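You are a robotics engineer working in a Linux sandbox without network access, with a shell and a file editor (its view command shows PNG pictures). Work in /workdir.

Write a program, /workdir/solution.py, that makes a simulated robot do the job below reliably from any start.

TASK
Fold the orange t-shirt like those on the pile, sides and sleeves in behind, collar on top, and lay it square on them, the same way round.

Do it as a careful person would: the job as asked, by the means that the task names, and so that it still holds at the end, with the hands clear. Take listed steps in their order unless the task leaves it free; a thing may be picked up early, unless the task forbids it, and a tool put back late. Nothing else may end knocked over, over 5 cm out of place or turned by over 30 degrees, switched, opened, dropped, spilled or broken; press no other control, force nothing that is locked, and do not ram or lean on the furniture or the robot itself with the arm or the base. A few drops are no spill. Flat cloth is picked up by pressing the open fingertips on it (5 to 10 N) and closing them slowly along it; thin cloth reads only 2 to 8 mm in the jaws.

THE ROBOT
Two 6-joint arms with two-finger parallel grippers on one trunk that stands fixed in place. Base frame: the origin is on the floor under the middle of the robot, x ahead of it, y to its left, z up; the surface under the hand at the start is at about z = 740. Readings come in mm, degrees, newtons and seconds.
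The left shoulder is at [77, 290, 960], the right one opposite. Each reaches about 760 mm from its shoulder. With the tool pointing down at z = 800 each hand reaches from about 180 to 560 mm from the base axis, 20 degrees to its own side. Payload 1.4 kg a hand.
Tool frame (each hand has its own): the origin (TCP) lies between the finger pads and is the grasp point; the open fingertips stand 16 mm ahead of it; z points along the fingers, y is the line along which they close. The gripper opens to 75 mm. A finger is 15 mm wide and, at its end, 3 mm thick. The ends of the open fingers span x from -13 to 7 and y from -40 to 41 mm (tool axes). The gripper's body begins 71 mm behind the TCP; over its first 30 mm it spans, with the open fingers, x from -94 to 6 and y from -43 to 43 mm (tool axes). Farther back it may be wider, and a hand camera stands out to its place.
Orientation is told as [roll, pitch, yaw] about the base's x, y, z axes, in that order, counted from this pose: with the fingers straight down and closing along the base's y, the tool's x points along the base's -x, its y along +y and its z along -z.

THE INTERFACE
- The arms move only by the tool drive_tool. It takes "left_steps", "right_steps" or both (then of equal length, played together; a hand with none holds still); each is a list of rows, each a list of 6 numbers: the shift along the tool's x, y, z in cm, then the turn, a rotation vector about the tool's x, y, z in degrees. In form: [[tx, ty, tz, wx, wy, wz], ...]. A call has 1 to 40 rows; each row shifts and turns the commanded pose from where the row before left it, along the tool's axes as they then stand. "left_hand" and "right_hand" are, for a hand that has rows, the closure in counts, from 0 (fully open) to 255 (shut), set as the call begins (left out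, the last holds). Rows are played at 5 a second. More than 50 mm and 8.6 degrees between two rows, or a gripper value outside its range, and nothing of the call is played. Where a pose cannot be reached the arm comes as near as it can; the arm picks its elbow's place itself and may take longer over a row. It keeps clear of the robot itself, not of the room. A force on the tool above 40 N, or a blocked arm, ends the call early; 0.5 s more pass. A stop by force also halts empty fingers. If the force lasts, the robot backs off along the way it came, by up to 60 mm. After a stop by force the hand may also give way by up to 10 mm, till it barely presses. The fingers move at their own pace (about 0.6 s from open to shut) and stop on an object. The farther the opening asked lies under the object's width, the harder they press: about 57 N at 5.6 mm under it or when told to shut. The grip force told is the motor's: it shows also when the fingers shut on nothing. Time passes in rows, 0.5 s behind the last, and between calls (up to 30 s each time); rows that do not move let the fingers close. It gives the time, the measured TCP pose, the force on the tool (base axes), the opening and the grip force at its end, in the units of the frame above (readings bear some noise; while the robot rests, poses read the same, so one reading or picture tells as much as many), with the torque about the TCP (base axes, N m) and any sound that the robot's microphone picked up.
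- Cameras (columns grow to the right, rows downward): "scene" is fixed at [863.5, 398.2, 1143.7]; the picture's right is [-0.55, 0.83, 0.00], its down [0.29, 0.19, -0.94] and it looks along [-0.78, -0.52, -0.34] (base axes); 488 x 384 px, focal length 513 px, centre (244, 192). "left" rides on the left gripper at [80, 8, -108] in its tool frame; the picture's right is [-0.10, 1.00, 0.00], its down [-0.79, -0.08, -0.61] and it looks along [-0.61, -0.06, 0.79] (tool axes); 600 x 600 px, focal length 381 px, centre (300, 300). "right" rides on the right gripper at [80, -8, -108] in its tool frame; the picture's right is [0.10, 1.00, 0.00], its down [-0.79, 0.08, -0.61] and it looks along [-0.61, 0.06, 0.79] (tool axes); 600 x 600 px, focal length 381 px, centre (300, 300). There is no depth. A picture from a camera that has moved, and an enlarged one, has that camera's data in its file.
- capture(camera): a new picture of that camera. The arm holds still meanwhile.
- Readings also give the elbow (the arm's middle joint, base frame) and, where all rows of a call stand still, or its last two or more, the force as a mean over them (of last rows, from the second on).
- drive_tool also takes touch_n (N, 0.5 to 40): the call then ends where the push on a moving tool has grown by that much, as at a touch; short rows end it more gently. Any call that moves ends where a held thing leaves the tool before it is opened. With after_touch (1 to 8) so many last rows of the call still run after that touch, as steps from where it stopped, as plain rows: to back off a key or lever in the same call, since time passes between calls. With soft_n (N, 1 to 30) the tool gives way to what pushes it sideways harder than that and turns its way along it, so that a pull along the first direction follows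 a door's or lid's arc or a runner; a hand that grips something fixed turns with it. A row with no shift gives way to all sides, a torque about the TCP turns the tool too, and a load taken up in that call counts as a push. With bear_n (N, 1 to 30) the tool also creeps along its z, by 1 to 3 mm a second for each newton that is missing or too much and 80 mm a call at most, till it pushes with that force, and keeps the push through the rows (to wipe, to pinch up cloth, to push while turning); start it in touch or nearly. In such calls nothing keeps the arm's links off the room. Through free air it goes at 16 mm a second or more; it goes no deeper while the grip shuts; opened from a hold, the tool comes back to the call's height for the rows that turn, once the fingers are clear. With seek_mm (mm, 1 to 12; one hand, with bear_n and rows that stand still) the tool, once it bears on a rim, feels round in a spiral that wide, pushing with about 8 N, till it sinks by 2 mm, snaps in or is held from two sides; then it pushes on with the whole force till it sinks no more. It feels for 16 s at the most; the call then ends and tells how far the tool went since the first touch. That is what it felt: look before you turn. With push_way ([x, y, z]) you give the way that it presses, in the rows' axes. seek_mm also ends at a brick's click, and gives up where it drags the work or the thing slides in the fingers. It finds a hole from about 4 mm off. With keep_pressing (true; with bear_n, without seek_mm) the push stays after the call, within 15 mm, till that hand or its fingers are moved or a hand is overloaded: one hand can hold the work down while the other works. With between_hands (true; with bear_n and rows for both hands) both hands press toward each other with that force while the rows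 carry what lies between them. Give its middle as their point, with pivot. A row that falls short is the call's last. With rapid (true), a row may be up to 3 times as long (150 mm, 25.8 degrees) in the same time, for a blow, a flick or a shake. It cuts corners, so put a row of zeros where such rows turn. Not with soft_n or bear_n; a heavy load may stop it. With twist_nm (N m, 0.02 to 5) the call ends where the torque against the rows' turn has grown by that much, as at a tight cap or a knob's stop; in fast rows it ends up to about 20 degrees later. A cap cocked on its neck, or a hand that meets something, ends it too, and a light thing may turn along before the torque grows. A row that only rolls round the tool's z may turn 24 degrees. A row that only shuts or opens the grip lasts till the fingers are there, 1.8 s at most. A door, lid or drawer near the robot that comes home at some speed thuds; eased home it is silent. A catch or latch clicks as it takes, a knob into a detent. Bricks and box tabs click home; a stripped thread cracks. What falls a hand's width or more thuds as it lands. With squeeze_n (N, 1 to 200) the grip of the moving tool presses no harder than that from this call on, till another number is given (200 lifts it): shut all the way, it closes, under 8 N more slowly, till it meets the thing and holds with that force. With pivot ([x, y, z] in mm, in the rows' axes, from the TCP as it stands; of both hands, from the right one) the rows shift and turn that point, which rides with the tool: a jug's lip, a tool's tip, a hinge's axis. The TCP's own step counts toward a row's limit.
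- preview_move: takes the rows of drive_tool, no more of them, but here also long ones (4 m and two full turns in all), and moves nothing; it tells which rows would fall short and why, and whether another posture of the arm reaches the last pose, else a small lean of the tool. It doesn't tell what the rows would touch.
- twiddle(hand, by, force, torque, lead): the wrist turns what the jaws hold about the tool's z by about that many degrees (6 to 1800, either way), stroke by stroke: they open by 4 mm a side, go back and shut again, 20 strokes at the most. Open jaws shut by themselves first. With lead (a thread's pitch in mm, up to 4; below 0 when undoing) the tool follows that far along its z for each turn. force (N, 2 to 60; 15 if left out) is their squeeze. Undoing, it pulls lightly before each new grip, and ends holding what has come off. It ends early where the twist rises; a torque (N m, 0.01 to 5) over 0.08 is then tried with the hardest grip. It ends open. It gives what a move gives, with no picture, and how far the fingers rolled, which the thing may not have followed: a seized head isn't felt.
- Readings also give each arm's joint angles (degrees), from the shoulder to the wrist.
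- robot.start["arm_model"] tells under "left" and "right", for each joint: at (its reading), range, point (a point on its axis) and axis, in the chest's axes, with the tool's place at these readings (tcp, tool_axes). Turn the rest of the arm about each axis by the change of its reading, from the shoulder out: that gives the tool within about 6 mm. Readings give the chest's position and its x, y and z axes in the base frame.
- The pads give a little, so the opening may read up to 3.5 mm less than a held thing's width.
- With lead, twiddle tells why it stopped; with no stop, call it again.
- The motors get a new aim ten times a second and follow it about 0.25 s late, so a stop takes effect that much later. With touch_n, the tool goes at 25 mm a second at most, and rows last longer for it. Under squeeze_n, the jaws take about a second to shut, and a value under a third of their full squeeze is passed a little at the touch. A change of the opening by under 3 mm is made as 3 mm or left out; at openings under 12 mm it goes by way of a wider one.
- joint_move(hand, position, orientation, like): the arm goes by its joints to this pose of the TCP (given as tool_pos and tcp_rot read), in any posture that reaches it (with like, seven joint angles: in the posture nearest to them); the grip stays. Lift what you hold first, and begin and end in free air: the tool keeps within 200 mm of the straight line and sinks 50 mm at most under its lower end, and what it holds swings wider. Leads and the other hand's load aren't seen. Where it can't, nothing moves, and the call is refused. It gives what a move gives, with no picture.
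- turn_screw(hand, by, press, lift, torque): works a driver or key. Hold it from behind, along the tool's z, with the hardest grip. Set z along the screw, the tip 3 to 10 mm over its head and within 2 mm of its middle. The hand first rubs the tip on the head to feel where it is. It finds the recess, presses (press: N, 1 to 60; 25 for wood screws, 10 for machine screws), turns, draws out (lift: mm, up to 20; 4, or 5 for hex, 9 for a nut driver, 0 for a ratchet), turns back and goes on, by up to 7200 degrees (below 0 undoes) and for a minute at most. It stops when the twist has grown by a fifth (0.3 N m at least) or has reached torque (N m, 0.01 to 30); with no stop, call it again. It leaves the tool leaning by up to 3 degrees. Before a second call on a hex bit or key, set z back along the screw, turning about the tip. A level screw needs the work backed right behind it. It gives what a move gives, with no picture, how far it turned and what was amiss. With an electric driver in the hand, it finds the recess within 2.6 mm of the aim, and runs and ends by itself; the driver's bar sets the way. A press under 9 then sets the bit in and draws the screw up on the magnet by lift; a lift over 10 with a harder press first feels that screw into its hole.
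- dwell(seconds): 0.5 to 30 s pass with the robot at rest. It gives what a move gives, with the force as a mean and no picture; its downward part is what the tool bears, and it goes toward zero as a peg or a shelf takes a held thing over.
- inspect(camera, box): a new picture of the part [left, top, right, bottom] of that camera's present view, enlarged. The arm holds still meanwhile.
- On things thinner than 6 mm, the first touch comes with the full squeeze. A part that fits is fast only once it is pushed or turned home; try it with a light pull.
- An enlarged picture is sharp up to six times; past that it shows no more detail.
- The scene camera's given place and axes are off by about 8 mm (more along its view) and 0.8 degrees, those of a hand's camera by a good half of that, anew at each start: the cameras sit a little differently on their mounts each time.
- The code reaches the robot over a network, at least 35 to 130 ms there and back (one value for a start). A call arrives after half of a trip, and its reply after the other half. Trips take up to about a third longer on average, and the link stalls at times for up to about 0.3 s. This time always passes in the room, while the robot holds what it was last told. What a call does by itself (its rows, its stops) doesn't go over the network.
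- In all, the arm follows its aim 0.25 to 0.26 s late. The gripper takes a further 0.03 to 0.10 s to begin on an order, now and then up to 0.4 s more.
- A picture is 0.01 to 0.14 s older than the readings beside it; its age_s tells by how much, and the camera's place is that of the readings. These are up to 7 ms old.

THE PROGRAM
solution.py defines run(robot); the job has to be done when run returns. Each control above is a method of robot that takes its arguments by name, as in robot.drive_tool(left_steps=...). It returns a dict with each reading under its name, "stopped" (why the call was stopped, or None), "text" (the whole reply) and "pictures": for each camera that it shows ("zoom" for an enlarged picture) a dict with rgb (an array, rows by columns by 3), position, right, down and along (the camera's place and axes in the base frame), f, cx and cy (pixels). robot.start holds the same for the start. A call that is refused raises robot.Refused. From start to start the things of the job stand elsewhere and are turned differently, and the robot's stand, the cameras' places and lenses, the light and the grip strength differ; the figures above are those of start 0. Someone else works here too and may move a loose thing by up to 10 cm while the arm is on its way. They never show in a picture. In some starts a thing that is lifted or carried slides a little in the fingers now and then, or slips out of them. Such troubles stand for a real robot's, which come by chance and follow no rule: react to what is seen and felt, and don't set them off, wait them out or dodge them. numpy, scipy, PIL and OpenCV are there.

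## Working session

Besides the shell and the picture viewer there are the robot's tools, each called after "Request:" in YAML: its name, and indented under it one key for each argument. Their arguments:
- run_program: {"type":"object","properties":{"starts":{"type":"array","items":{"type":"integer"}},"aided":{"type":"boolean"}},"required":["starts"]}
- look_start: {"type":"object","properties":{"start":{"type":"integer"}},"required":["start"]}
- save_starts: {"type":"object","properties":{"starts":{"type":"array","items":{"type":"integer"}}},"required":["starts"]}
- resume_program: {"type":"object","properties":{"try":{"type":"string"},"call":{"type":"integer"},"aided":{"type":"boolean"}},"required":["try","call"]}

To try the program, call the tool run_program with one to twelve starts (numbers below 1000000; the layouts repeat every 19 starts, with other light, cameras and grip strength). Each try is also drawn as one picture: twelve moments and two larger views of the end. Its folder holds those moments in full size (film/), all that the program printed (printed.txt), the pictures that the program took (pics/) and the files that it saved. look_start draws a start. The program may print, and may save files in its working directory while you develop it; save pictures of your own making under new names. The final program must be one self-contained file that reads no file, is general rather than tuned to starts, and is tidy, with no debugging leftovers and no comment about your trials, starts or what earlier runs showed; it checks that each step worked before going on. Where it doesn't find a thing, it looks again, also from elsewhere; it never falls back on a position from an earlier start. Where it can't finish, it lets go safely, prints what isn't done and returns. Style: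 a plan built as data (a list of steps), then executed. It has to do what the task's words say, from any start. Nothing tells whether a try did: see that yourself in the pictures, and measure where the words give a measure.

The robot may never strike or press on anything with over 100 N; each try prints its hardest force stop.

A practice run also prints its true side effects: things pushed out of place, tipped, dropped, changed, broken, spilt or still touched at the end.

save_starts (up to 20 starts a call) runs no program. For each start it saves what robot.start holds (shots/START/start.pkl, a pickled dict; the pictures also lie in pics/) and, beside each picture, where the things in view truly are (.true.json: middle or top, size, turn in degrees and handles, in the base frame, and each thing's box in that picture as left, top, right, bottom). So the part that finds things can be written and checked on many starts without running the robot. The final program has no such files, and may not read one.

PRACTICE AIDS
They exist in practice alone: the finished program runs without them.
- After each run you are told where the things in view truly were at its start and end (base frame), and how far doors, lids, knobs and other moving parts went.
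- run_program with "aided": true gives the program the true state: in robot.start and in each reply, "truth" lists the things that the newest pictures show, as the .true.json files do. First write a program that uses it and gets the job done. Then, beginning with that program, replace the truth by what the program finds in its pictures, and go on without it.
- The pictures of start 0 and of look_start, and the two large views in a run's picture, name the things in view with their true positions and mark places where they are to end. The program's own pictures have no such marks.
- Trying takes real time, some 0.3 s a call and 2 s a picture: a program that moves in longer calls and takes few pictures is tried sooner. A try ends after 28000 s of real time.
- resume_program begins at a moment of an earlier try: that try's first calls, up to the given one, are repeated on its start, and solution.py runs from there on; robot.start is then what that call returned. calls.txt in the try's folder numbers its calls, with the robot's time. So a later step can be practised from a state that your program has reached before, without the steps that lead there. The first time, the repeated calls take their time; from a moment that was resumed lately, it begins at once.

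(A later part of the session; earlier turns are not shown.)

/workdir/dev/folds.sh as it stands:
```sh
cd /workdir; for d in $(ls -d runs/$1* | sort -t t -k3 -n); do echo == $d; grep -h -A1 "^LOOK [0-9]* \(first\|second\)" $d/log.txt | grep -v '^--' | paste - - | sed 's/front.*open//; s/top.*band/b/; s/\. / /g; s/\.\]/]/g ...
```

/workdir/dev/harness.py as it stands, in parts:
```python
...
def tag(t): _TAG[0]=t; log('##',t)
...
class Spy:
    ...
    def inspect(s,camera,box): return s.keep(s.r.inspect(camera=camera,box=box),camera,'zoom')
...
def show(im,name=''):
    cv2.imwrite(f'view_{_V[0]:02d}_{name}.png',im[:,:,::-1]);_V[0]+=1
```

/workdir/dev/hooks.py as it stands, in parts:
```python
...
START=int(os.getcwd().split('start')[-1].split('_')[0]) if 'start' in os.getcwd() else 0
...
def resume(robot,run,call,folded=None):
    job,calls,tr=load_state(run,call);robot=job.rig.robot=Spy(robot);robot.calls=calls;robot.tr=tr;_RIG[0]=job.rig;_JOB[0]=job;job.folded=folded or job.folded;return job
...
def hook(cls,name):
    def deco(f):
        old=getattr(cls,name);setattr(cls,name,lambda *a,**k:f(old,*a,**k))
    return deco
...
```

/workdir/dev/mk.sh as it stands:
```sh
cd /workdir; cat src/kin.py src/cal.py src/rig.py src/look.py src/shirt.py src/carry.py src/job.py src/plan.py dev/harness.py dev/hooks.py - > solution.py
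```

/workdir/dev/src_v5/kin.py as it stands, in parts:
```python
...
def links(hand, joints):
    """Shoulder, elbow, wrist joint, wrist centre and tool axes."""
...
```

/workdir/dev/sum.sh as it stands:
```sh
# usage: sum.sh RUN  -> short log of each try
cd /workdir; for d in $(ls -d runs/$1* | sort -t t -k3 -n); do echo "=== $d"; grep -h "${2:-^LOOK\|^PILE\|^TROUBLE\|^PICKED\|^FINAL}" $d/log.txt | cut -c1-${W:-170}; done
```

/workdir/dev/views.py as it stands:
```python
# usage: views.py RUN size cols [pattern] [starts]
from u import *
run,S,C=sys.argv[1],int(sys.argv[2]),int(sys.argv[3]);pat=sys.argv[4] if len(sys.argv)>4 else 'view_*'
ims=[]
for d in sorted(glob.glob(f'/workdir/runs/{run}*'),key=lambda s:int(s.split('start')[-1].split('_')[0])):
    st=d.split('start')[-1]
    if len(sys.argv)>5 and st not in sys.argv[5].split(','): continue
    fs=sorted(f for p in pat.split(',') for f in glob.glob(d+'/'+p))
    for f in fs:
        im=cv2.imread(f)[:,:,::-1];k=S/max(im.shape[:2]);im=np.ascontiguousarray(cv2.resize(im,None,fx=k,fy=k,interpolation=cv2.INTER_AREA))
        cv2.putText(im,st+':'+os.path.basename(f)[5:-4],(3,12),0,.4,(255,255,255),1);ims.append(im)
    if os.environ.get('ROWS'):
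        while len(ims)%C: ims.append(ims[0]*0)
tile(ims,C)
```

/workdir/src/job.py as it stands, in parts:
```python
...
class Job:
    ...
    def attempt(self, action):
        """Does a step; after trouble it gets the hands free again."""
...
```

```bash
cd /workdir; cat dev/fin.py; cat dev/fake.py | head -40; for s in 44 50 56; do echo == $s; grep -A40 "^##   and_lay" runs/031_start$s/log.txt | sed 's/real [0-9]* //; s/  */ /g; s/\[ /[/g; s/miss \[[^]]*\] //g' | cut -c1-190 | head -32; done; ls runs/031_start44 | head -80
```

```text
# usage: fin.py RUN starts [size] -> crops of the last two shots round the orange blob
from u import *
S=int(sys.argv[3]) if len(sys.argv)>3 else 380
ims=[]
for d in sorted(glob.glob(f'/workdir/runs/{sys.argv[1]}*'),key=lambda s:int(s.split('start')[-1])):
    s=d.split('start')[-1]
    if sys.argv[2]!='all' and s not in sys.argv[2].split(','): continue
    for f in sorted(glob.glob(d+'/shot_*'))[-2:]:
        im=cv2.imread(f);r,g,b=cv2.split(im.astype(np.float32));m=((r>1.4*g)&(r>2*b)&(r>35)).astype(np.uint8)
        n,l,st,c=cv2.connectedComponentsWithStats(m);k=1+st[1:,4].argmax();x,y,w,h=st[k,:4];R=max(w,h)//2+14
        im=cv2.resize(cv2.getRectSubPix(im,(int(2*R),int(2*R)),(x+w/2,y+h/2)),(S,S),interpolation=cv2.INTER_CUBIC);cv2.putText(im,s,(3,14),0,.5,(255,255,255),1);ims.append(im)
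tile(ims,int(sys.argv[4]) if len(sys.argv)>4 else 4)
# offline: work places for all layouts
import os;os.chdir('/tmp')
exec(open('/workdir/solution.py').read());log=print
L={0:(463,-353,1,215),2:(513,-203,1,265),3:(463,-253,1,215),6:(463,-203,1,215),9:(513,-303,1,265),10:(463,-303,1,215),16:(513,-253,1,265),1:(789,-134,46,204),17:(718,-205,46,104),15:(612,113,46,259),11:(148,-577,-44,259)}
def scene_of(k):
    x,y,a,e=L[k];p=Pile.__new__(Pile);p.frame=Frame((x,y),a,(112,0));p.box=np.array([[0,225.],[-92,92]]);p.top,p.bottom=776,740
    t=Table.__new__(Table);t.depth=TABLE_CHART.places()@way(a-1)-e;return t,p
def tile(ims,C,name='a'):
    ims=list(ims);H=max(i.shape[0] for i in ims);W=max(i.shape[1] for i in ims)
    ims=[cv2.copyMakeBorder(i if i.ndim==3 else np.dstack([i]*3),0,H-i.shape[0]+2,0,W-i.shape[1]+2,cv2.BORDER_CONSTANT) for i in ims]
    while len(ims)%C: ims.append(ims[0]*0)
    cv2.imwrite(f'/workdir/pics/{name}.png',np.vstack([np.hstack(ims[i:i+C]) for i in range(0,len(ims),C)])[:,:,::-1])
def fr(f): return f'{f.place(MIDDLE).round().astype(int)}@{f.angle:.0f}'
def cost(*a):
    try: c=Carry(*a);return f'{c.cost:.0f}'+'s'*(len(c.pinches)-1)
    except Trouble as e: return f'<{e}>'
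if __name__=='__main__':
  for k in L:
    t,p=scene_of(k);t0=time.time()
    try: f=find_work_place(t,p)
    except Trouble as e: print(k,e);continue
    print(k,'work',fr(f),round(time.time()-t0,1),end=' ');H=fold_hands(f.angle)
    pl={h:f.place([220,56*SIDE[h]]) for h in HANDS};st=half_fold_way(pl,740);s1=first_side(f.angle)
    ln=lambda f,s:fold_places(f,[[45,76*s],[400,76*s]],H)
    print('x2',cost(side_fold_way(*ln(f,-s1),740),p.floor),'x3',cost(st,p.floor),cost(st+laying_way(st[-1][4],p),p.floor))
    tp=turning_place(t,p,s1);print('   turn',fr(tp))
    for tw in(0,1):
        for w,nh in((250,None),(450,None),(260,H)):
            g=spreading_places(t,p,w,tw,nh)[0];sw=[station(abreast(np.array([430,50]),90,w),1205)]+spreading_way(g,w,740)
            print('    ',['away','toward'][tw],w,fr(g),cost(sw,p.floor,90,HANDS,{h:joints_for(h,np.array([430,50+SIDE[h]*w/2,1205]),attitude(0,55)) for h in HANDS}),*(['x1']+[cost(carried_fold_way(*ln(a,s),*ln(b,s),740,248+abs(76*s)),p.floor)[:45] for a,b,s in([(g,f,s1)] if tw else [(g,tp,1.66*s1),(tp,f,s1)])] if nh else []),end='')
        print()
== 44
## and_lay real 1246
117 sim 256.6 | l7 [390 132 1193 104 -48] F [-0.1 -0.5 -0.7] w 75.0 | r7 [358 -238 1150 -108 -21] F [0.3 0.5 1.1] w 75.0
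CARRY cost 10.6 [(1, ('left', 'right'))]
 [432 169 739 -76 44] [458 65 739 104 44]
 [431 172 849 -76 38] [459 62 849 104 44]
 [431 175 1004 -76 44] [459 59 1004 89 44]
 [546 -143 1032 -73 67] [550 -263 1032 62 55]
 [561 -143 994 -73 67] [565 -263 994 62 55]
 [473 -146 914 -73 55] [478 -266 914 77 38]
 [395 -148 838 -88 44] [400 -268 838 92 38]
 [356 -150 800 -88 38] [361 -270 800 92 44]
120 sim 265.4 | l27 [431 170 790 -75 44] F [-0.4 0.3 0.5] w 68.0 | r27 [448 51 789 103 44] F [-1.9 -0.7 0. ] w 68.0
121 sim 266.2 | l1 [430 169 758 -75 44] F [0.7 0.8 1.5] w 68.0 | r1 [448 51 761 104 44] F [-1.1 -0.3 0.4] w 68.0
122 sim 267.6 | l4 [431 173 744 -75 45] F [-2.1 1. 10.2] w 68.0 | r4 [460 62 745 104 45] F [-1.5 -1.6 6.9] w 68.0
123 sim 269.8 | l1 [435 169 744 -76 47] F [-1.4 0.6 8.7] w 6.4 | r1 [462 67 745 104 46] F [-0.4 -1.3 7.1] w 6.3
124 sim 270.9 | l2 [435 167 747 -76 45] F [2.1 0.7 0.6] w 6.3 | r2 [450 58 749 104 46] F [3.4 1. -0.3] w 6.2
PICKED [6.3, 6.2]
125 sim 273.5 | l10 [424 174 994 -75 43] F [0.2 -1.6 -0.8] w 6.3 | r10 [450 48 999 89 44] F [2.2 -0.2 -0.1] w 6.2
126 sim 276.7 | l13 [543 -142 1025 -72 66] F [1.4 -0.4 0.6] w 6.3 | r13 [536 -271 1032 62 55] F [0. 0.8 0.1] w 6.0
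127 sim 279.3 | l10 [366 -154 800 -87 39] F [1.8 -1. 1.7] w 6.3 | r10 [353 -280 799 92 44] F [2.2 0. 0.1] w 6.0
128 sim 280.3 | l1 [364 -154 799 -87 39] F [0.3 0.1 0.7] w 24.3 | r1 [350 -280 797 91 44] F [0.8 -0. -0.2] w 24.1
129 sim 281.4 | l2 [356 -153 845 -87 43] F [1.2 -2.2 -1.4] w 24.3 | r2 [350 -280 853 91 38] F [0.2 -0.2 0.6] w 24.1
130 sim 286.1 | l20 [302 127 1254 84 -52] F [-0.7 -1.1 -2.3] w 75.0 | r20 [384 -157 1127 148 -22] F [-0.1 -0.6 -1.1] w 74.9
PACKET False rise 30 [-18.7 -2.6] -4.0 out 33 collar/right [14.9 33.4] fold/left [11.1 21.7]
FINAL {'name': 'orange t-shirt', 'centre': [447.0, -212.0, 795.0], 'corners': [[346.0, -298.0, 794.0], [543.0, -329.0, 774.0], [552.0, -102.0, 778.0], [361.0, -109.0, 803.0]], 'top_z': 818.0
== 50
## and_lay real 1233
111 sim 241.8 | l7 [332 164 1289 107 -58] F [-0.4 2. 0.3] w 74.5 | r7 [348 -245 1158 -117 -26] F [0.8 0.9 1.5] w 74.8
CARRY cost 10.8 [(1, ('left', 'right'))]
 [445 162 737 -75 44] [471 63 737 105 44]
 [444 165 847 -75 44] [472 60 847 105 44]
 [443 168 1002 -60 38] [473 57 1002 90 55]
 [558 -160 1030 -73 75] [558 -275 1030 60 55]
 [573 -160 992 -72 75] [573 -275 992 60 55]
 [485 -160 912 -75 55] [485 -275 912 75 38]
 [407 -160 836 -90 44] [407 -275 836 90 38]
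 [368 -160 798 -90 38] [368 -275 798 90 44]
114 sim 250.8 | l28 [443 163 794 -75 44] F [-1.4 0. -0.1] w 67.6 | r28 [470 61 794 105 44] F [-0.7 -1. 0.6] w 67.6
115 sim 251.6 | l1 [441 164 761 -75 44] F [0. 0.6 0.7] w 67.6 | r1 [471 62 766 105 44] F [2.1 0.8 -0.2] w 67.6
116 sim 253.0 | l4 [443 166 740 -75 44] F [-2.2 0.9 6.4] w 67.6 | r4 [471 60 743 105 45] F [-2.3 -2.3 6.7] w 67.6
117 sim 255.1 | l1 [447 164 739 -76 45] F [-0.8 0.4 6.7] w 6.7 | r1 [473 65 743 106 46] F [-1. -1.1 7.6] w 6.4
118 sim 256.1 | l2 [445 162 746 -75 45] F [1.7 0.1 -1.1] w 6.7 | r2 [471 66 747 106 46] F [-0.3 0.6 0.7] w 6.4
PICKED [6.7, 6.4]
119 sim 258.7 | l10 [443 167 1000 -61 39] F [-0.4 1. -1.7] w 6.7 | r10 [472 58 991 91 54] F [-0.1 0.5 -1.1] w 6.4
120 sim 262.1 | l13 [551 -162 1029 -73 75] F [-3.5 2.6 -2.4] w 6.7 | r13 [557 -270 1032 61 55] F [3.9 -0.6 1.6] w 6.2
121 sim 264.6 | l10 [370 -160 802 -90 39] F [-0.8 1.1 -0.1] w 6.7 | r10 [372 -277 799 90 44] F [1.7 -1.4 0.4] w 6.2
122 sim 265.8 | l1 [369 -160 802 -90 39] F [-0.3 0.4 0.2] w 24.6 | r1 [368 -276 798 90 44] F [0.9 -0.3 -0.1] w 24.4
123 sim 266.8 | l2 [364 -159 852 -90 44] F [1.4 -2.1 -0.5] w 24.6 | r2 [367 -276 853 90 38] F [-0.8 -0.4 -1.4] w 24.4
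124 sim 271.3 | l19 [325 49 1242 71 -47] F [-0.5 -1.6 -1.9] w 75.0 | r19 [364 -142 1152 148 -30] F [0.4 -1.2 -2.5] w 75.0
PACKET False rise 27 [-13. 3.8] -7.5 out 33 collar/right [22.1 32.9] fold/left [7.4 16.3]
FINAL {'name': 'orange t-shirt', 'centre': [448.0, -210.0, 795.0], 'corners': [[546.0, -309.0, 785.0], [569.0, -118.0, 789.0], [354.0, -108.0, 802.0], [353.0, -296.0, 795.0]], 'top_z': 823.0
== 56
## and_lay real 1502
149 sim 311.4 | l11 [334 139 1284 106 -56] F [0.6 0.9 0.3] w 74.5 | r11 [359 -369 1189 -144 -38] F [-0.2 -0.2 1.7] w 74.9
CARRY cost 15.7 [(1, ('left', 'right'))]
 [469 188 738 -76 44] [495 84 738 104 44]
 [468 191 848 -76 44] [496 81 848 104 55]
 [467 194 1003 -61 38] [497 78 1003 89 55]
 [618 -226 1032 -58 95] [622 -344 1032 47 67]
 [633 -225 994 -50 96] [637 -344 994 47 67]
 [545 -228 914 -62 75] [549 -347 914 47 38]
 [467 -231 838 -83 62] [471 -350 838 77 31]
 [428 -232 800 -88 55] [432 -351 800 92 31]
152 sim 322.1 | l31 [469 189 797 -75 44] F [0.3 0.8 -0.1] w 67.7 | r31 [497 84 795 104 44] F [-3.9 -1.4 -0.4] w 68.0
153 sim 322.9 | l1 [468 188 764 -75 44] F [0.1 0.5 1. ] w 67.7 | r1 [495 83 759 104 44] F [-3.3 -1.5 0.1] w 68.0
154 sim 324.3 | l4 [468 191 742 -76 45] F [-2.8 1.1 8. ] w 67.7 | r4 [495 80 740 105 44] F [-1.1 -0.9 4.8] w 68.0
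155 sim 326.5 | l1 [471 188 741 -76 46] F [-0.9 0.5 7.7] w 6.5 | r1 [496 85 740 105 46] F [-0.7 -0.8 6.2] w 7.2
156 sim 327.5 | l2 [471 186 748 -76 45] F [1.5 -0.2 -1.9] w 6.5 | r2 [495 86 744 105 45] F [-0.7 -0.2 -0.7] w 7.2
PICKED [6.5, 7.2]
157 sim 330.1 | l10 [468 190 1001 -61 38] F [0.2 0.1 -0.3] w 6.5 | r10 [497 80 1002 90 55] F [3.8 1.6 1.2] w 6.8
158 sim 334.2 | l17 [610 -232 1027 -59 94] F [-2.3 1.6 -0.8] w 6.1 | r17 [619 -332 1035 49 68] F [1.6 0.2 0.2] w 6.8
159 sim 337.2 | l12 [436 -232 800 -88 56] F [-0.2 0. 1.2] w 6.1 | r12 [435 -345 802 92 31] F [0.1 -0.1 1.2] w 6.8
160 sim 338.2 | l1 [434 -232 799 -88 55] F [-0.1 0.6 0.3] w 24.1 | r1 [433 -347 801 92 31] F [-0.1 0.3 0.1] w 23.8
161 sim 339.2 | l2 [429 -228 843 -88 54] F [0.1 1. -1.5] w 24.1 | r2 [434 -348 854 92 31] F [-1.3 1.2 -1.7] w 23.8
162 sim 342.6 | l14 [296 -1 1305 -147 -22] F [0.6 -2.1 2.5] w 74.5 | r14 [398 -199 1171 135 -29] F [-0.3 -0.9 -2.1] w 74.9
PACKET True rise 30 [-14.3 -5.6] -2.0 out 22 collar/right [18. 19.3] fold/left [5.2 22.2]
FINAL {'name': 'orange t-shirt', 'centre': [501.0, -305.0, 796.0], 'corners': [[610.0, -402.0, 780.0], [621.0, -230.0, 793.0], [419.0, -204.0, 803.0], [408.0, -388.0, 803.0]], 'top_z': 822.0
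calls.txt
film
film.png
log.txt
pics
printed.txt
shot_001.png
shot_002.png
shot_003.png
shot_004.png
shot_005.png
shot_006.png
shot_007.png
shot_008.png
shot_009.png
shot_010.png
shot_011.png
shot_012.png
shot_013.png
shot_014.png
shot_015.png
shot_016.png
shot_017.png
shot_018.png
shot_019.png
shot_020.png
shot_021.png
shot_022.png
shot_023.png
shot_024.png
shot_025.png
shot_026.png
shot_027.png
shot_028.png
shot_029.png
shot_030.png
shot_031.png
shot_032.png
shot_033.png
shot_034.png
solution.py
state_012.pkl
state_015.pkl
state_033.pkl
state_048.pkl
state_063.pkl
state_077.pkl
state_090.pkl
state_105.pkl
state_116.pkl
state_132.pkl
view_00_15find_s.png
view_01_33spread.png
view_02_48spread.png
view_03_63spread.png
view_04_77spread.png
view_05_90spread.png
view_06_105first_.png
view_07_116second.png
view_08_132final.png
```

```bash
cd /workdir/dev; python3 fin.py 031 44,50,56 400 3; ls -la ../pics/a.png
```

```text
-rw-r--r-- 1 agent agent 1039024 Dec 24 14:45 ../pics/a.png
```

View /workdir/pics/a.png

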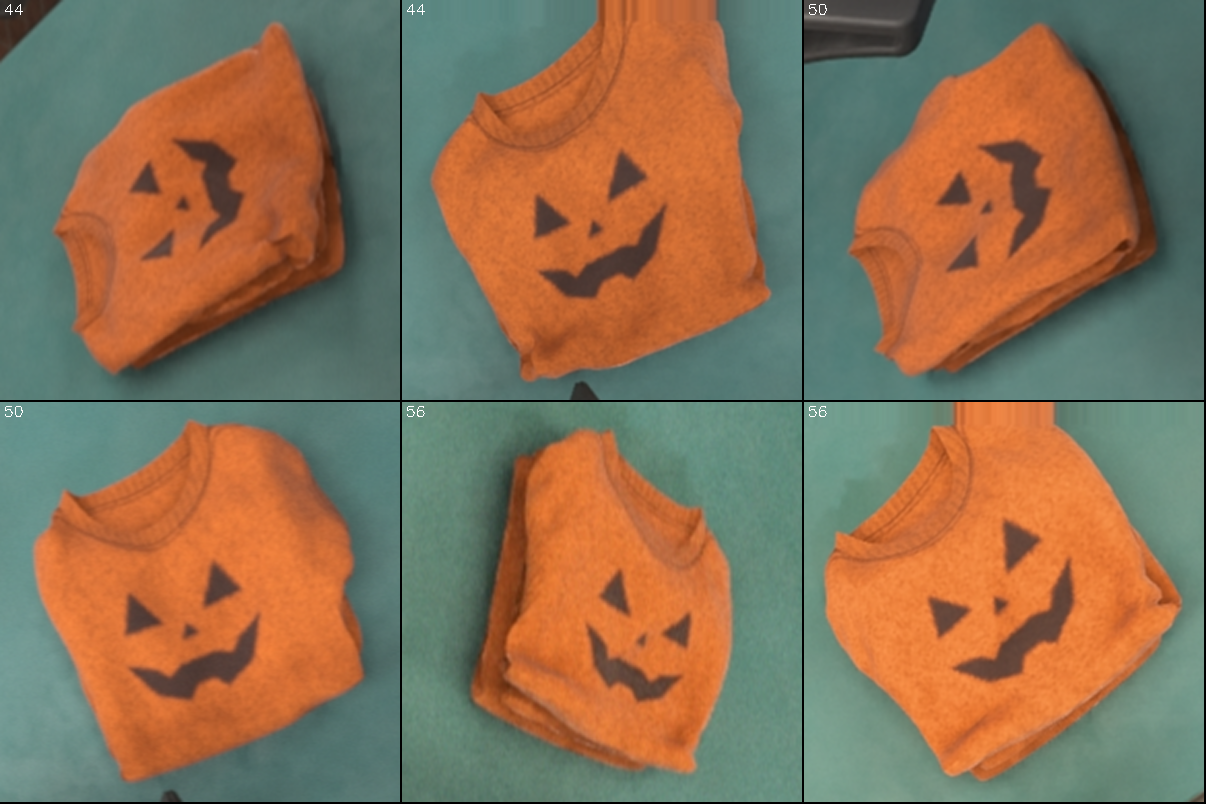

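```bash
cd /workdir; for s in 44 50 56; do grep -h "^FINAL" runs/031_start$s/log.txt; done; tail -12 runs/031_start44/printed.txt | cut -c1-900; ls runs/031_start44/pics | tail -5; ls runs | tail -30 | tr '\n' ' '; df -h /workdir | tail -1; du -sh runs
```

```text
FINAL {'name': 'orange t-shirt', 'centre': [447.0, -212.0, 795.0], 'corners': [[346.0, -298.0, 794.0], [543.0, -329.0, 774.0], [552.0, -102.0, 778.0], [361.0, -109.0, 803.0]], 'top_z': 818.0, 'own_corners': [[525.0, -138.0, 787.0], [486.0, -282.0, 795.0], [522.0, -223.0, 792.0], [505.0, -220.0, 786.0]], 'lies_open': 0.33, 'neck': [574.0, -218.0, 783.0]}
FINAL {'name': 'orange t-shirt', 'centre': [448.0, -210.0, 795.0], 'corners': [[546.0, -309.0, 785.0], [569.0, -118.0, 789.0], [354.0, -108.0, 802.0], [353.0, -296.0, 795.0]], 'top_z': 823.0, 'own_corners': [[521.0, -144.0, 799.0], [511.0, -290.0, 790.0], [513.0, -255.0, 797.0], [516.0, -226.0, 788.0]], 'lies_open': 0.33, 'neck': [576.0, -207.0, 783.0]}
FINAL {'name': 'orange t-shirt', 'centre': [501.0, -305.0, 796.0], 'corners': [[610.0, -402.0, 780.0], [621.0, -230.0, 793.0], [419.0, -204.0, 803.0], [408.0, -388.0, 803.0]], 'top_z': 822.0, 'own_corners': [[586.0, -292.0, 790.0], [562.0, -369.0, 795.0], [576.0, -281.0, 797.0], [536.0, -318.0, 799.0]], 'lies_open': 0.3, 'neck': [626.0, -303.0, 783.0]}
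147_right.png
161_left.json
161_left.png
162_right.json
162_right.png
027_start41 027_start43 027_start46 027_start47 027_start49 027_start55 028_start0 028_start49 029_start0 029_start1 029_start19 029_start20 029_start38 029_start39 030_start0 030_start1 030_start19 030_start20 030_start39 030_start58 031_start42 031_start44 031_start48 031_start50 031_start54 031_start56 031_start58 031_start59 031_start61 031_start74 /dev/vda        252G  4.9G   77G   6% /
3.4G	runs
```

```bash
cd /workdir; cat src/cal.py
```

```text
# ---------------------------------------------------------------- pictures and self-calibration

TABLE_Z = 740.0
GRIPPER_IN_VIEW = np.array([[0, 600], [0, 395], [150, 228], [238, 228], [238, 405], [355, 405], [355, 228],
                            [450, 228], [600, 395], [600, 600]])
FINGER_ENDS = np.array([[5.5, -39.3, 16.0], [5.5, 39.3, 16.0]]) + TCP


def colours(rgb):
    """Masks of orange cloth and of the green table top."""
    r, g, b = cv2.split(blur(rgb, 0.8))
    return (r > 1.4 * g) & (r > 2.0 * b) & (r > 35), (g > 1.15 * r + 3) & (g > 0.8 * b) & (g > 25)


def find_fingertips(rgb):
    cloth, table = colours(rgb)
    found = {}
    for finger, left in enumerate((140, 350)):
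        other = (~(cloth | table))[215:315, left:left + 110].astype(np.uint8)
        other = cv2.morphologyEx(other, cv2.MORPH_OPEN, np.ones((3, 3), np.uint8))
        rows, columns = np.nonzero(other)
        if not len(rows) or not 10 < rows.min() < 78:
            continue
        top = rows.min()
        if all(4 < other[top + k].sum() < 14 + k for k in (6, 12, 20)) and np.ptp(columns[rows < top + 20]) < 34:
            found[finger] = np.array([left + columns[rows < top + 5].mean() + 0.5, 215.0 + top])
    return found


class Chart:
    """A raster over a level rectangle: rows run toward the robot, columns to its right."""

    def __init__(self, low, high, step):
        self.high, self.step = np.asarray(high, float), step
        self.shape = tuple(int(n) for n in (self.high - low) / step)

    def places(self):
        return self.high - np.moveaxis(np.indices(self.shape, np.float32), 0, -1) * self.step

    def place(self, pixels):
        return self.high - np.asarray(pixels, float)[..., ::-1] * self.step

    def pixel(self, places):
        return ((self.high - np.asarray(places, float)[..., :2]) / self.step)[..., ::-1]

    def read(self, image, places):
        column, row = np.moveaxis(np.rint(self.pixel(places)).astype(int), -1, 0)
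        return image[np.clip(row, 0, self.shape[0] - 1), np.clip(column, 0, self.shape[1] - 1)]

    def fill(self, polygon):
        corners = np.rint(self.pixel(polygon) * 8).astype(np.int32)
        return cv2.fillPoly(np.zeros(self.shape, np.uint8), [corners], 1, shift=3) > 0


TABLE_CHART = Chart((-100, -950), (1100, 950), 2.5)


def gravity_load(hand, joints):
    """Rough torque of the arm's own weight on each joint (N m)."""
    nudged = joints + np.r_[np.eye(6), -np.eye(6)] * 0.5
    _, elbow, wrist, centre, axes = links(hand, nudged)
    energy = 9.81e-3 * (1.1 * elbow[:, 2] + wrist[:, 2] + (centre + axes @ [9.0, 0.0, 56.0])[:, 2])
    return (energy[:6] - energy[6:]) / math.radians(1)


def error_terms(hand, joints):
    """Linear map from zero offsets, sag and play to the error of each joint's reading."""
    load = gravity_load(hand, joints)
    return np.hstack([np.eye(6), -np.diag(load), -np.diag(np.tanh(load / 0.06))])


class Shot:
    """A hand camera's picture, with the best known place of the camera."""

    def __init__(self, hand, picture, joints):
        self.hand, self.joints, self.rgb = hand, joints, np.asarray(picture["rgb"], np.uint8)
        self.focal, self.centre = picture["f"], np.array([picture["cx"], picture["cy"]])
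        self.position = np.array(picture["position"], float)
        self.axes = np.column_stack([picture["right"], picture["down"], picture["along"]])
        wrist, tool = pose_of(hand, joints, np.zeros(3))
        self.mount = tool.T @ (self.position - wrist), tool.T @ self.axes
        self.terms = error_terms(hand, joints)
        self.clear = cv2.fillPoly(np.ones(self.rgb.shape[:2], np.uint8), [GRIPPER_IN_VIEW], 0)

    def camera(self, errors):
        """The camera's place and axes, given errors of the joints (6) and of its mount (6)."""
        wrist, tool = pose_of(self.hand, self.joints + errors[..., :6], np.zeros(3))
        position = wrist + np.einsum("...ij,...j->...i", tool, self.mount[0] + errors[..., 6:9])
        return position, tool @ self.mount[1] @ turn(errors[..., 9:12])

    def pixel(self, points):
        v = (points - self.position) @ self.axes
        return v[..., :2] / np.maximum(v[..., 2:], 1.0) * self.focal + self.centre

    def rays(self, pixels):
        return at_height((pixels - self.centre) / self.focal, 1.0)

    def place(self, pixels, z):
        v = self.rays(pixels) @ self.axes.T
        return self.position[:2] + v[..., :2] * (z - self.position[2]) / np.minimum(v[..., 2:], -1e-3)

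    def laid_on(self, chart, z, *images):
        """The images as they would lie on a level plane at that height."""
        frame = np.column_stack([[0, -chart.step, 0], [-chart.step, 0, 0], at_height(chart.high, z) - self.position])
        lens = np.array([[self.focal, 0, self.centre[0] - 0.5], [0, self.focal, self.centre[1] - 0.5], [0, 0, 1]])
        return [cv2.warpPerspective(image, lens @ self.axes.T @ frame, chart.shape[::-1],
                                    flags=cv2.INTER_LINEAR | cv2.WARP_INVERSE_MAP) for image in images]

    def hide_balls(self, centres, radii):
        depths = (centres - self.position) @ self.axes[:, 2]
        sizes = self.focal * radii * norm(centres - self.position) / np.maximum(depths, 1.0) ** 2
        for pixel, size, depth in zip(self.pixel(centres), sizes, depths):
            if depth > 60 and np.abs(pixel - self.centre).max() < 1.2 * self.focal:
                cv2.circle(self.clear, tuple(pixel.astype(int).tolist()), int(size), 0, -1)

    def silhouette(self, corners):
        hull = cv2.convexHull(np.clip(self.pixel(corners), -9000, 9000).astype(np.int32))
        return cv2.fillPoly(np.zeros_like(self.clear), [hull], 1) > 0

    def steepness(self):
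        """For each pixel, how squarely it looks down; zero on the robot and toward the horizon."""
        size = self.rgb.shape[1::-1]
        pixels = np.stack(np.meshgrid(*(np.arange(5, n, 10) for n in size)), -1)
        down = cv2.resize((-unit(self.rays(pixels)) @ self.axes[2]).astype(np.float32), size)
        return down * (down > 0.3) * self.clear


class Grain:
    """The mottle of the table top in one shot, seen from above."""
    PATCH = 16

    def __init__(self, shot, z):
        self.position, self.axes = shot.position, shot.axes
        table = cv2.erode((colours(shot.rgb)[1] & (shot.steepness() > 0.4)).astype(np.uint8), disc(4))
        fineness = (shot.position[2] - z) / shot.focal / TABLE_CHART.step
        light = blur(np.log(shot.rgb.sum(2, dtype=np.float32) + 10), max(0.4, 0.5 / fineness))
        light, table = shot.laid_on(TABLE_CHART, z, light, table.astype(np.float32))
        table = (table > 0.99).astype(np.float32)

        def mean(image, sigma):
            return blur(image * table, sigma) / np.maximum(blur(table, sigma), 1e-3)

        mottle = mean(light, 1.0) - mean(light, 3.0)
        table = cv2.erode(table, disc(3))
        self.mottle = mottle * table / (np.sqrt(mean(mottle ** 2, 6.0)) + 1e-3)
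        self.usable = cv2.blur(table, (2 * self.PATCH,) * 2) > 0.75
        self.z = z

    def rays(self, pixels):
        v = (at_height(TABLE_CHART.place(pixels), self.z) - self.position) @ self.axes
        return v / v[:, 2:]

    def match(self, other, search):
        """Rays of both cameras that meet the same spots of the table, or None."""
        half, edge = self.PATCH, self.PATCH + search
        spots = np.argwhere((self.usable & other.usable)[edge:-edge - 1:18, edge:-edge - 1:18]) * 18 + edge
        pairs = []
        for row, column in spots[::len(spots) // 70 + 1]:
            score = cv2.matchTemplate(other.mottle[row - edge:row + edge + 1, column - edge:column + edge + 1],
                                      self.mottle[row - half:row + half + 1, column - half:column + half + 1],
                                      cv2.TM_CCORR) / (2 * half + 1) ** 2
            y, x = np.unravel_index(score.argmax(), score.shape)
            if 0 < y < 2 * search and 0 < x < 2 * search and score[y, x] > 0.15:
                dx, dy = ((a - c) / (2 * (a - 2 * b + c)) for a, b, c in (score[y, x - 1:x + 2], score[y - 1:y + 2, x]))
                pairs.append([[column, row], [column + x + dx - search, row + y + dy - search]])
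        if len(pairs) < 7:
            return None
        here, there = (np.ascontiguousarray(p) for p in np.moveaxis(np.array(pairs, np.float32), 1, 0))
        fit, good = cv2.estimateAffine2D(here, there, ransacReprojThreshold=1.6)
        if fit is None or good.sum() < max(7, 0.3 * len(pairs)) or np.abs(fit[:, :2] - np.eye(2)).max() > 0.2:
            return None
        good = good[:, 0] > 0
        return self.rays(here[good]), other.rays(there[good])


class Calibration:
    """Finds the errors of the joint readings and camera mounts from overlapping views of the table."""
    HAND_SPREAD = np.r_[[1.3, 0.7, 1.3, 2.5, 1.7, 2.8], [0, 0.06, 0.1, 0.5, 0.4, 0], [0, 0, 0, 0.3, 0.3, 0.2],
                        [3.5] * 3, [0.4] * 3]
    SHOT_SPREAD = np.array([0.2, 0.12, 0.12, 0.15, 0.25, 0.2])
    SHARED = 2 * len(HAND_SPREAD) + 1

    def __init__(self):
        self.shots, self.grains, self.ties = [], [], {}
        self.fingertips = {(hand, finger): [] for hand in HANDS for finger in (0, 1)}
        self.values = np.zeros(self.SHARED)

    @property
    def table_z(self):
        return TABLE_Z + self.values[0]

    def part(self, hand):
        first = 1 + HANDS.index(hand) * len(self.HAND_SPREAD)
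        return np.arange(first, first + len(self.HAND_SPREAD))

    def joint_error(self, hand, joints):
        return error_terms(hand, joints) @ self.values[self.part(hand)[:18]]

    def chain(self, index):
        """Linear map from all unknowns to one shot's joint errors, mount errors and table height."""
        shot = self.shots[index]
        part = self.part(shot.hand)
        chain = np.zeros((13, len(self.values)))
        chain[:6, part[:18]] = shot.terms
        chain[6:12, part[18:]] = chain[:6, self.SHARED + 6 * index:self.SHARED + 6 * index + 6] = np.eye(6)
        chain[12, 0] = 1.0
        return chain

    def add(self, shot, fingers_open):
        self.shots.append(shot)
        self.values = np.r_[self.values, np.zeros(6)]
        index = len(self.shots) - 1
        shot.position, shot.axes = shot.camera(self.chain(index) @ self.values)
        self.grains.append(Grain(shot, self.table_z))
        if fingers_open:
            for finger, pixel in find_fingertips(shot.rgb).items():
                self.fingertips[shot.hand, finger].append(pixel)
        settled = self.settled(shot.hand)
        overlap = self.tie(index, 10 if settled else 36)
        shot.trusted = not settled or overlap < 500 or any(index in pair for pair in self.ties)
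        self.solve()

    def settled(self, hand):
        return len({i for pair in self.ties for i in pair if self.shots[i].hand == hand}) >= 5

    def tie(self, index, search):
        """Ties a shot to the earlier ones that share most of the table with it, and tells how much that is."""
        grain = self.grains[index]
        shared = [(grain.usable[::6, ::6] & other.usable[::6, ::6]).sum() for other in self.grains[:index]]
        for other in np.argsort(shared)[::-1][:5]:
            rays = grain.match(self.grains[other], search)
            if rays is not None:
                self.ties[index, int(other)] = rays
        return max(shared, default=0)

    def refine(self):
        self.grains = [Grain(shot, self.table_z) for shot in self.shots]
        self.ties = {}
        for index in range(1, len(self.shots)):
            self.tie(index, 12)
        self.solve()

    def solve(self):
        spread = np.r_[2.0, self.HAND_SPREAD, self.HAND_SPREAD, np.tile(self.SHOT_SPREAD, len(self.shots))]
        prior = 1.0 / np.maximum(spread, 1e-4) ** 2
        chains = [self.chain(index) for index in range(len(self.shots))]
        nudges = np.r_[np.zeros((1, 13)), np.eye(13) * 0.01]
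        for tolerance in (40.0, 12.0, 4.0, 2.5):
            errors = [chain @ self.values + nudges for chain in chains]
            cameras = [shot.camera(e) for shot, e in zip(self.shots, errors)]
            normal, slope = np.diag(prior), prior * self.values

            def on_table(index, rays):
                position, axes = cameras[index]
                v = rays @ axes.transpose(0, 2, 1)
                drop = TABLE_Z + errors[index][:, 12] - position[:, 2]
                spots = (position[:, None, :2] + v[..., :2] * drop[:, None, None] / v[..., 2:]).reshape(14, -1)
                return spots[0], (spots[1:] - spots[0]).T / 0.01

            for (a, b), (rays_a, rays_b) in self.ties.items():
                (spots_a, slopes_a), (spots_b, slopes_b) = on_table(a, rays_a), on_table(b, rays_b)
                miss = spots_a - spots_b
                weight = np.repeat(0.25 / (1 + (norm(miss.reshape(-1, 2)) / tolerance) ** 2), 2)
                slopes, chain = np.hstack([slopes_a, -slopes_b]), np.vstack([chains[a], chains[b]])
                used = np.flatnonzero(chain.any(0))
                slopes = slopes @ chain[:, used]
                normal[np.ix_(used, used)] += slopes.T @ (slopes * weight[:, None])
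                slope[used] += slopes.T @ (weight * miss)
            for (hand, finger), pixels in self.fingertips.items():
                if pixels:
                    index = next(i for i, shot in enumerate(self.shots) if shot.hand == hand)
                    shot, e = self.shots[index], errors[index]
                    v = np.einsum("ki,kij->kj", FINGER_ENDS[finger] - shot.mount[0] - e[:, 6:9],
                                  shot.mount[1] @ turn(e[:, 9:12]))
                    seen = v[:, :2] / v[:, 2:] * shot.focal + shot.centre
                    slopes = (seen[1:] - seen[0]).T / 0.01 @ chains[index]
                    normal += slopes.T @ slopes / 4.0
                    slope += slopes.T @ (seen[0] - np.median(pixels, 0)) / 4.0
            self.values -= np.linalg.solve(normal, slope)
        for shot, chain in zip(self.shots, chains):
            shot.position, shot.axes = shot.camera(chain @ self.values)
```

```bash
cd /workdir; sh dev/folds.sh 031 | grep -B1 -A3 "second" | cut -c1-230; cd dev; ROWS=1 python3 views.py 031 330 3 'view_*second*,view_*final*' 44,50,56
```

```text
187 first_ [488.2 175.1] 15 0.72 b 1 	 ends [21 426] [16 426] [27 412] [6 434] [8 432] edges [-172 86] [-230 88] [-162 86] [-159 90] [-155 94] pr [159.7 -1.7]
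198 second [494.1 158.8] 14 0.53 b 1 	 ends [3 424] [3 424] [19 422] [6 423] [14 422] edges [-92 94] [-91 89] [-95 89] [-89 91] [-91 97] pr [143.1 -10.9]
TROUBLE Trouble: a move was cut short: stopped in row 1 (left hand): the arm was blocked (arm near the other arm); the commanded pose is now the measured one
== runs/031_start44
105 first_ [461 136.1] 17 0.71 b 1 	 ends [14 425] [5 425] [18 427] [6 436] [12 431] edges [-168 82] [-229 86] [-152 83] [-151 81] [-154 93] pr [157.5 0.7]
116 second [469.9 122.1] 14 0.52 b 1 	 ends [2 425] [-1 424] [18 426] [13 418] [16 417] edges [-88 83] [-85 90] [-90 91] [-89 93] [-93 94] pr [144.4 -0.3]
PACKET False rise 30 [-18.7 -2.6] -4.0 out 33 collar/right [14.9 33.4] fold/left [11.1 21.7]
PICKED [6.3, 6.2]
== runs/031_start48
--
99 first_ [479.6 127.5] 17 0.71 b 1 	 ends [12 429] [7 430] [17 428] [1 432] [1 432] edges [-174 85] [-226 83] [-153 82] [-141 78] [-138 90] pr [151.2 4.9]
110 second [477.6 116.5] 15 0.51 b 1 	 ends [12 432] [4 430] [12 424] [-2 424] [3 425] edges [-98 88] [-86 90] [-87 90] [-86 83] [-89 95] pr [144.5 8.1]
PACKET False rise 27 [-13 3.8] -7.5 out 33 collar/right [22.1 32.9] fold/left [7.4 16.3]
PICKED [6.7, 6.4]
== runs/031_start54
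--
137 first_ [489.8 154.6] 14 0.69 b 1 	 ends [22 417] [16 417] [20 428] [6 418] [10 407] edges [-156 80] [-230 86] [-151 83] [-152 79] [-150 74] pr [158.1 0.8]
148 second [501.1 138.3] 14 0.51 b 1 	 ends [12 424] [6 425] [11 425] [1 429] [9 426] edges [-86 80] [-87 87] [-88 92] [-88 90] [-89 85] pr [145.7 -3.4]
PACKET True rise 30 [-14.3 -5.6] -2.0 out 22 collar/right [18 19.3] fold/left [5.2 22.2]
PICKED [6.5, 7.2]
== runs/031_start58
--
97 first_ [507.3 166.7] 11 0.71 b 1 	 ends [15 430] [8 431] [12 430] [0 434] [3 416] edges [-167 84] [-222 85] [-152 83] [-150 82] [-148 80] pr [152.3 0.8]
109 second [508.2 147.7] 10 0.52 b 1 	 ends [9 432] [5 433] [10 429] [2 422] [3 423] edges [-91 92] [-90 90] [-89 89] [-87 87] [-85 84] pr [148.9 -1 ]
PACKET False rise 55 [-5.8 3.4] 13.5 out 35 collar/right [-7.5 -12.1] fold/left [19.2 35.4]
PICKED [5.2, 7.4]
== runs/031_start59
93 first_ [506.5 146.9] 14 0.69 b 1 	 ends [16 425] [7 427] [17 431] [-2 428] [1 424] edges [-166 86] [-232 84] [-150 82] [-144 82] [-144 84] pr [154.2 2.1]
106 second [344.7 121 ] 84 0.67 b 1 	 ends [16 433] [8 430] [18 429] [5 412] [nan nan] edges [-181 67] [-233 66] [-160 63] [-155 59] [-156 55] pr [157.8 -0.7]
== runs/031_start61
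99 first_ [512 163.5] 12 0.72 b 1 	 ends [22 426] [15 424] [26 417] [10 430] [12 432] edges [-165 83] [-232 85] [-155 88] [-153 85] [-149 82] pr [155.9 -2.6]
112 second [322.7 268.8] 65 0.63 b 0 	 ends [20 421] [14 417] [23 409] [21 227] [31 167] edges [-163 90] [-233 75] [-159 55] [-157 35] [-154 45] pr [156.5 -0.5]
156 first_ [480.3 162.3] 17 0.72 b 1 	 ends [18 425] [9 426] [21 426] [4 431] [3 431] edges [-172 78] [-228 84] [-155 86] [-145 86] [-141 84] pr [152.4 1.1]
167 second [486.4 144.9] 17 0.52 b 1 	 ends [9 425] [4 424] [18 424] [10 421] [12 420] edges [-83 85] [-87 87] [-89 89] [-87 85] [-86 86] pr [147.4 -5.6]
PACKET False rise 43 [5.2 4 ] 0.5 out 34 collar/right [-7.1 -9 ] fold/left [33.7 24.6]
PICKED [6.7, 6.4]
== runs/031_start74
--
168 first_ [473 137.1] 17 0.75 b 1 	 ends [13 436] [4 437] [10 439] [-5 440] [12 438] edges [-182 81] [-229 86] [-155 91] [-153 86] [-154 77] pr [155.1 -0.4]
179 second [470.5 125 ] 15 0.52 b 1 	 ends [2 432] [-3 434] [6 427] [4 429] [7 427] edges [-86 85] [-88 88] [-87 88] [-83 81] [-82 79] pr [150.5 -12.6]
```

View /workdir/pics/a.png

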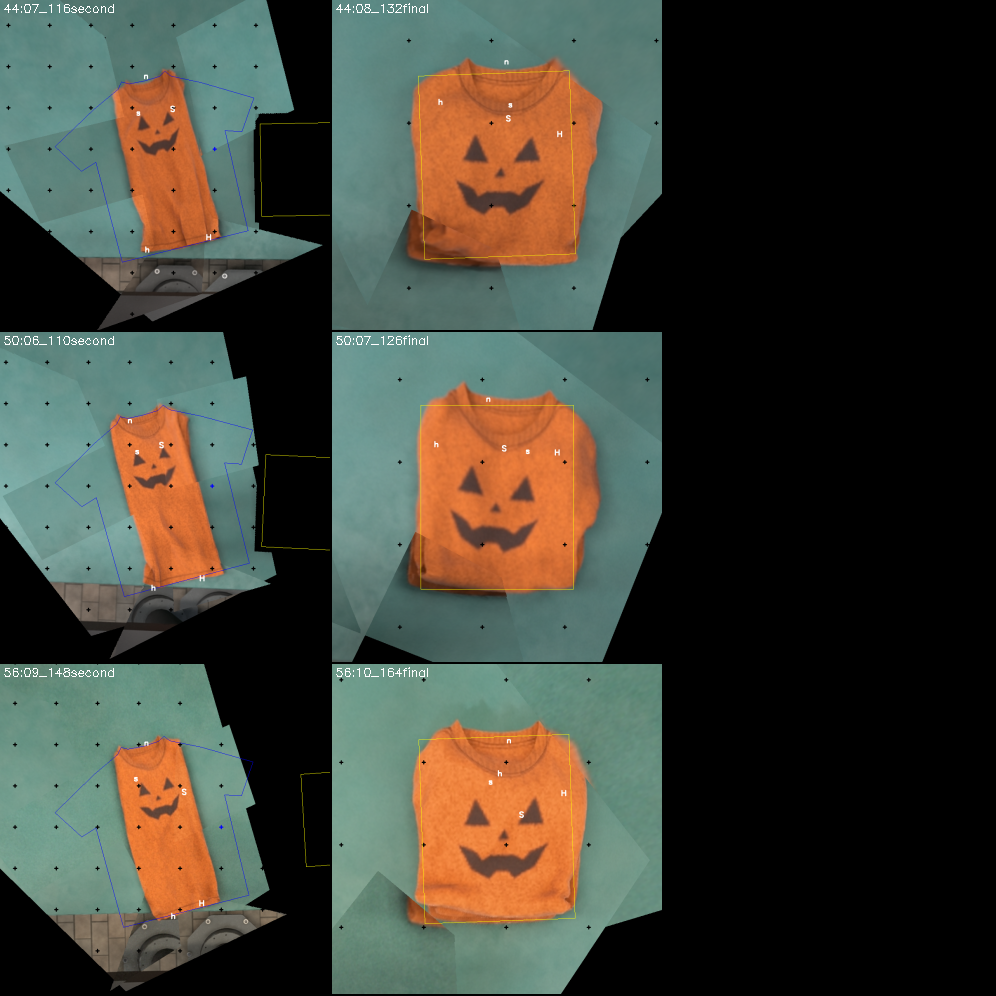

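```bash
cd /workdir; cp -r src dev/src_v6
cat >> dev/hooks.py <<'E'
RUN=int(os.path.basename(os.getcwd())[:3]) if 'start' in os.getcwd() else 0
E
cat > dev/x4.py <<'E'
AT={44:116,50:110,56:148,58:109,61:167,42:198,74:179}
WISH={}
@hook(Postures,'__init__')
def _(old,s,hand,wp,floor):
    old(s,hand,wp,floor)
    if wp[2]>890 and WISH:
        z=links(hand,s.joints)[-1][...,2];lean=np.degrees(np.arccos(-z[:,2]))
        s.costs=[c+((lean-WISH[hand])/15)**2 for c in s.costs]
@hook(Carry,'lay_down')
def _(old,s,rig,*a):
    r=rig.robot.inspect(camera='scene',box=[0,60,330,330]);show(r['pictures']['zoom']['rgb'],'hang');old(s,rig,*a)
def run(robot):
    job=resume(robot,f'031_start{START}',AT[START]);WISH.update(left=70,right=80)
    tag('  and_lay');job.attempt(Job.fold_and_lay)
E
sh dev/mk.sh < dev/x4.py
```

```text
(no output)
```

Request:
resume_program:
  try: "031_start44"
  call: 116
  aided: true

```text
start 44: the program ran to its end; ended at 287 s after 17 calls; force stops 0; side effects: none; picture: runs/032_start44/film.png
truly, at the start (base frame, mm): orange t-shirt middle [530.0, 174.0, 766.0], its own corners (two of the hem, then the upper outer ends) [[546.0, 164.0, 741.0], [524.0, 227.0, 741.0], [510.0, 266.0, 745.0], [580.0, 88.0, 741.0]], the middle of its top edge [553.0, 286.0, 741.0], 24% lying open; folded orange t-shirt middle [463.0, -203.0, 771.0], turned -89.0 degrees; folded orange t-shirt middle [461.0, -200.0, 750.0], turned -91.0 degrees
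truly, at the end (base frame, mm): orange t-shirt middle [442.0, -206.0, 796.0], its own corners (two of the hem, then the upper outer ends) [[496.0, -152.0, 784.0], [491.0, -262.0, 792.0], [505.0, -189.0, 792.0], [489.0, -214.0, 786.0]], the middle of its top edge [572.0, -220.0, 783.0], 32% lying open; folded orange t-shirt middle [461.0, -200.0, 750.0], turned -91.0 degrees
```

Request:
resume_program:
  try: "031_start50"
  call: 110
  aided: true

```text
start 50: the program ran to its end; ended at 275 s after 17 calls; force stops 0; side effects: none; picture: runs/033_start50/film.png
truly, at the start (base frame, mm): orange t-shirt middle [486.0, 245.0, 766.0], its own corners (two of the hem, then the upper outer ends) [[505.0, 247.0, 741.0], [451.0, 285.0, 741.0], [416.0, 308.0, 745.0], [577.0, 205.0, 741.0]], the middle of its top edge [438.0, 350.0, 741.0], 24% lying open; folded orange t-shirt middle [463.0, -203.0, 771.0], turned -89.0 degrees; folded orange t-shirt middle [461.0, -200.0, 750.0], turned -91.0 degrees
truly, at the end (base frame, mm): orange t-shirt middle [450.0, -208.0, 797.0], its own corners (two of the hem, then the upper outer ends) [[517.0, -163.0, 791.0], [525.0, -256.0, 797.0], [523.0, -235.0, 800.0], [496.0, -193.0, 784.0]], the middle of its top edge [578.0, -206.0, 783.0], 32% lying open; folded orange t-shirt middle [463.0, -203.0, 771.0], turned -89.0 degrees; folded orange t-shirt middle [461.0, -200.0, 750.0], turned -91.0 degrees
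```

```bash
cd /workdir; ls -ld --time-style=full-iso runs/03[23]*; sh dev/sum.sh '03[23]' '^PACKET\|^FINAL\|^TROUBLE\|^PICKED\|^    \['
```

```text
drwxr-xr-x 4 agent agent 4096 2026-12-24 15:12:34.252901813 +0000 runs/032_start44
drwxr-xr-x 4 agent agent 4096 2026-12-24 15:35:43.924968248 +0000 runs/033_start50
=== runs/032_start44
    [434 169 739 -76  44] [459  65 739 104  44]
    [433 172 849 -76  55] [460  62 849  89  55]
    [ 432  175 1004  -76   67] [ 461   59 1004   89   80]
    [ 546 -145 1034  -72   75] [ 548 -264 1034   61   80]
    [ 561 -145  996  -72   75] [ 563 -264  996   61   80]
    [ 473 -147  916  -89   67] [ 476 -266  916   61   67]
    [ 395 -148  840  -89   44] [ 398 -267  840   76   44]
    [ 356 -149  802  -89   38] [ 359 -268  802   91   44]
PICKED [6.0, 6.0]
PACKET True rise 34 [-18.5  -1.2] -3.0 out 25 collar/right [12.4 24.9] fold/left [13.6 19.7]
FINAL {'name': 'orange t-shirt', 'centre': [442.0, -206.0, 796.0], 'corners': [[341.0, -297.0, 801.0], [551.0, -309.0, 788.0], [555.0, -102.0, 781.0], [353.0, -110.0, 805
=== runs/033_start50
    [444 162 737 -75  44] [470  63 737 105  44]
    [443 165 847 -75  55] [471  60 847  90  55]
    [ 442  168 1002  -75   67] [ 472   57 1002   90   80]
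    [ 558 -160 1030  -73   75] [ 558 -275 1030   60   80]
    [ 573 -160  992  -72   75] [ 573 -275  992   60   80]
    [ 485 -160  912  -90   67] [ 485 -275  912   60   67]
    [ 407 -160  836  -90   44] [ 407 -275  836   75   44]
    [ 368 -160  798  -90   38] [ 368 -275  798   90   44]
PICKED [6.9, 6.7]
PACKET True rise 32 [-16.5   3.7] -4.5 out 25 collar/right [25.4 24.7] fold/left [ 4.2 16.6]
FINAL {'name': 'orange t-shirt', 'centre': [450.0, -208.0, 797.0], 'corners': [[567.0, -285.0, 793.0], [573.0, -122.0, 785.0], [355.0, -106.0, 801.0], [354.0, -297.0, 809
```

```bash
cd /workdir; cd dev; cat views.py; ROWS=1 python3 views.py '03[23]' 400 3 'view_*hang*,view_*final*'
```

```text
# usage: views.py RUN size cols [pattern] [starts]
from u import *
run,S,C=sys.argv[1],int(sys.argv[2]),int(sys.argv[3]);pat=sys.argv[4] if len(sys.argv)>4 else 'view_*'
ims=[]
for d in sorted(glob.glob(f'/workdir/runs/{run}*'),key=lambda s:int(s.split('start')[-1].split('_')[0])):
    st=d.split('start')[-1]
    if len(sys.argv)>5 and st not in sys.argv[5].split(','): continue
    fs=sorted(f for p in pat.split(',') for f in glob.glob(d+'/'+p))
    for f in fs:
        im=cv2.imread(f)[:,:,::-1];k=S/max(im.shape[:2]);im=np.ascontiguousarray(cv2.resize(im,None,fx=k,fy=k,interpolation=cv2.INTER_AREA))
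        cv2.putText(im,st+':'+os.path.basename(f)[5:-4],(3,12),0,.4,(255,255,255),1);ims.append(im)
    if os.environ.get('ROWS'):
        while len(ims)%C: ims.append(ims[0]*0)
tile(ims,C)
```

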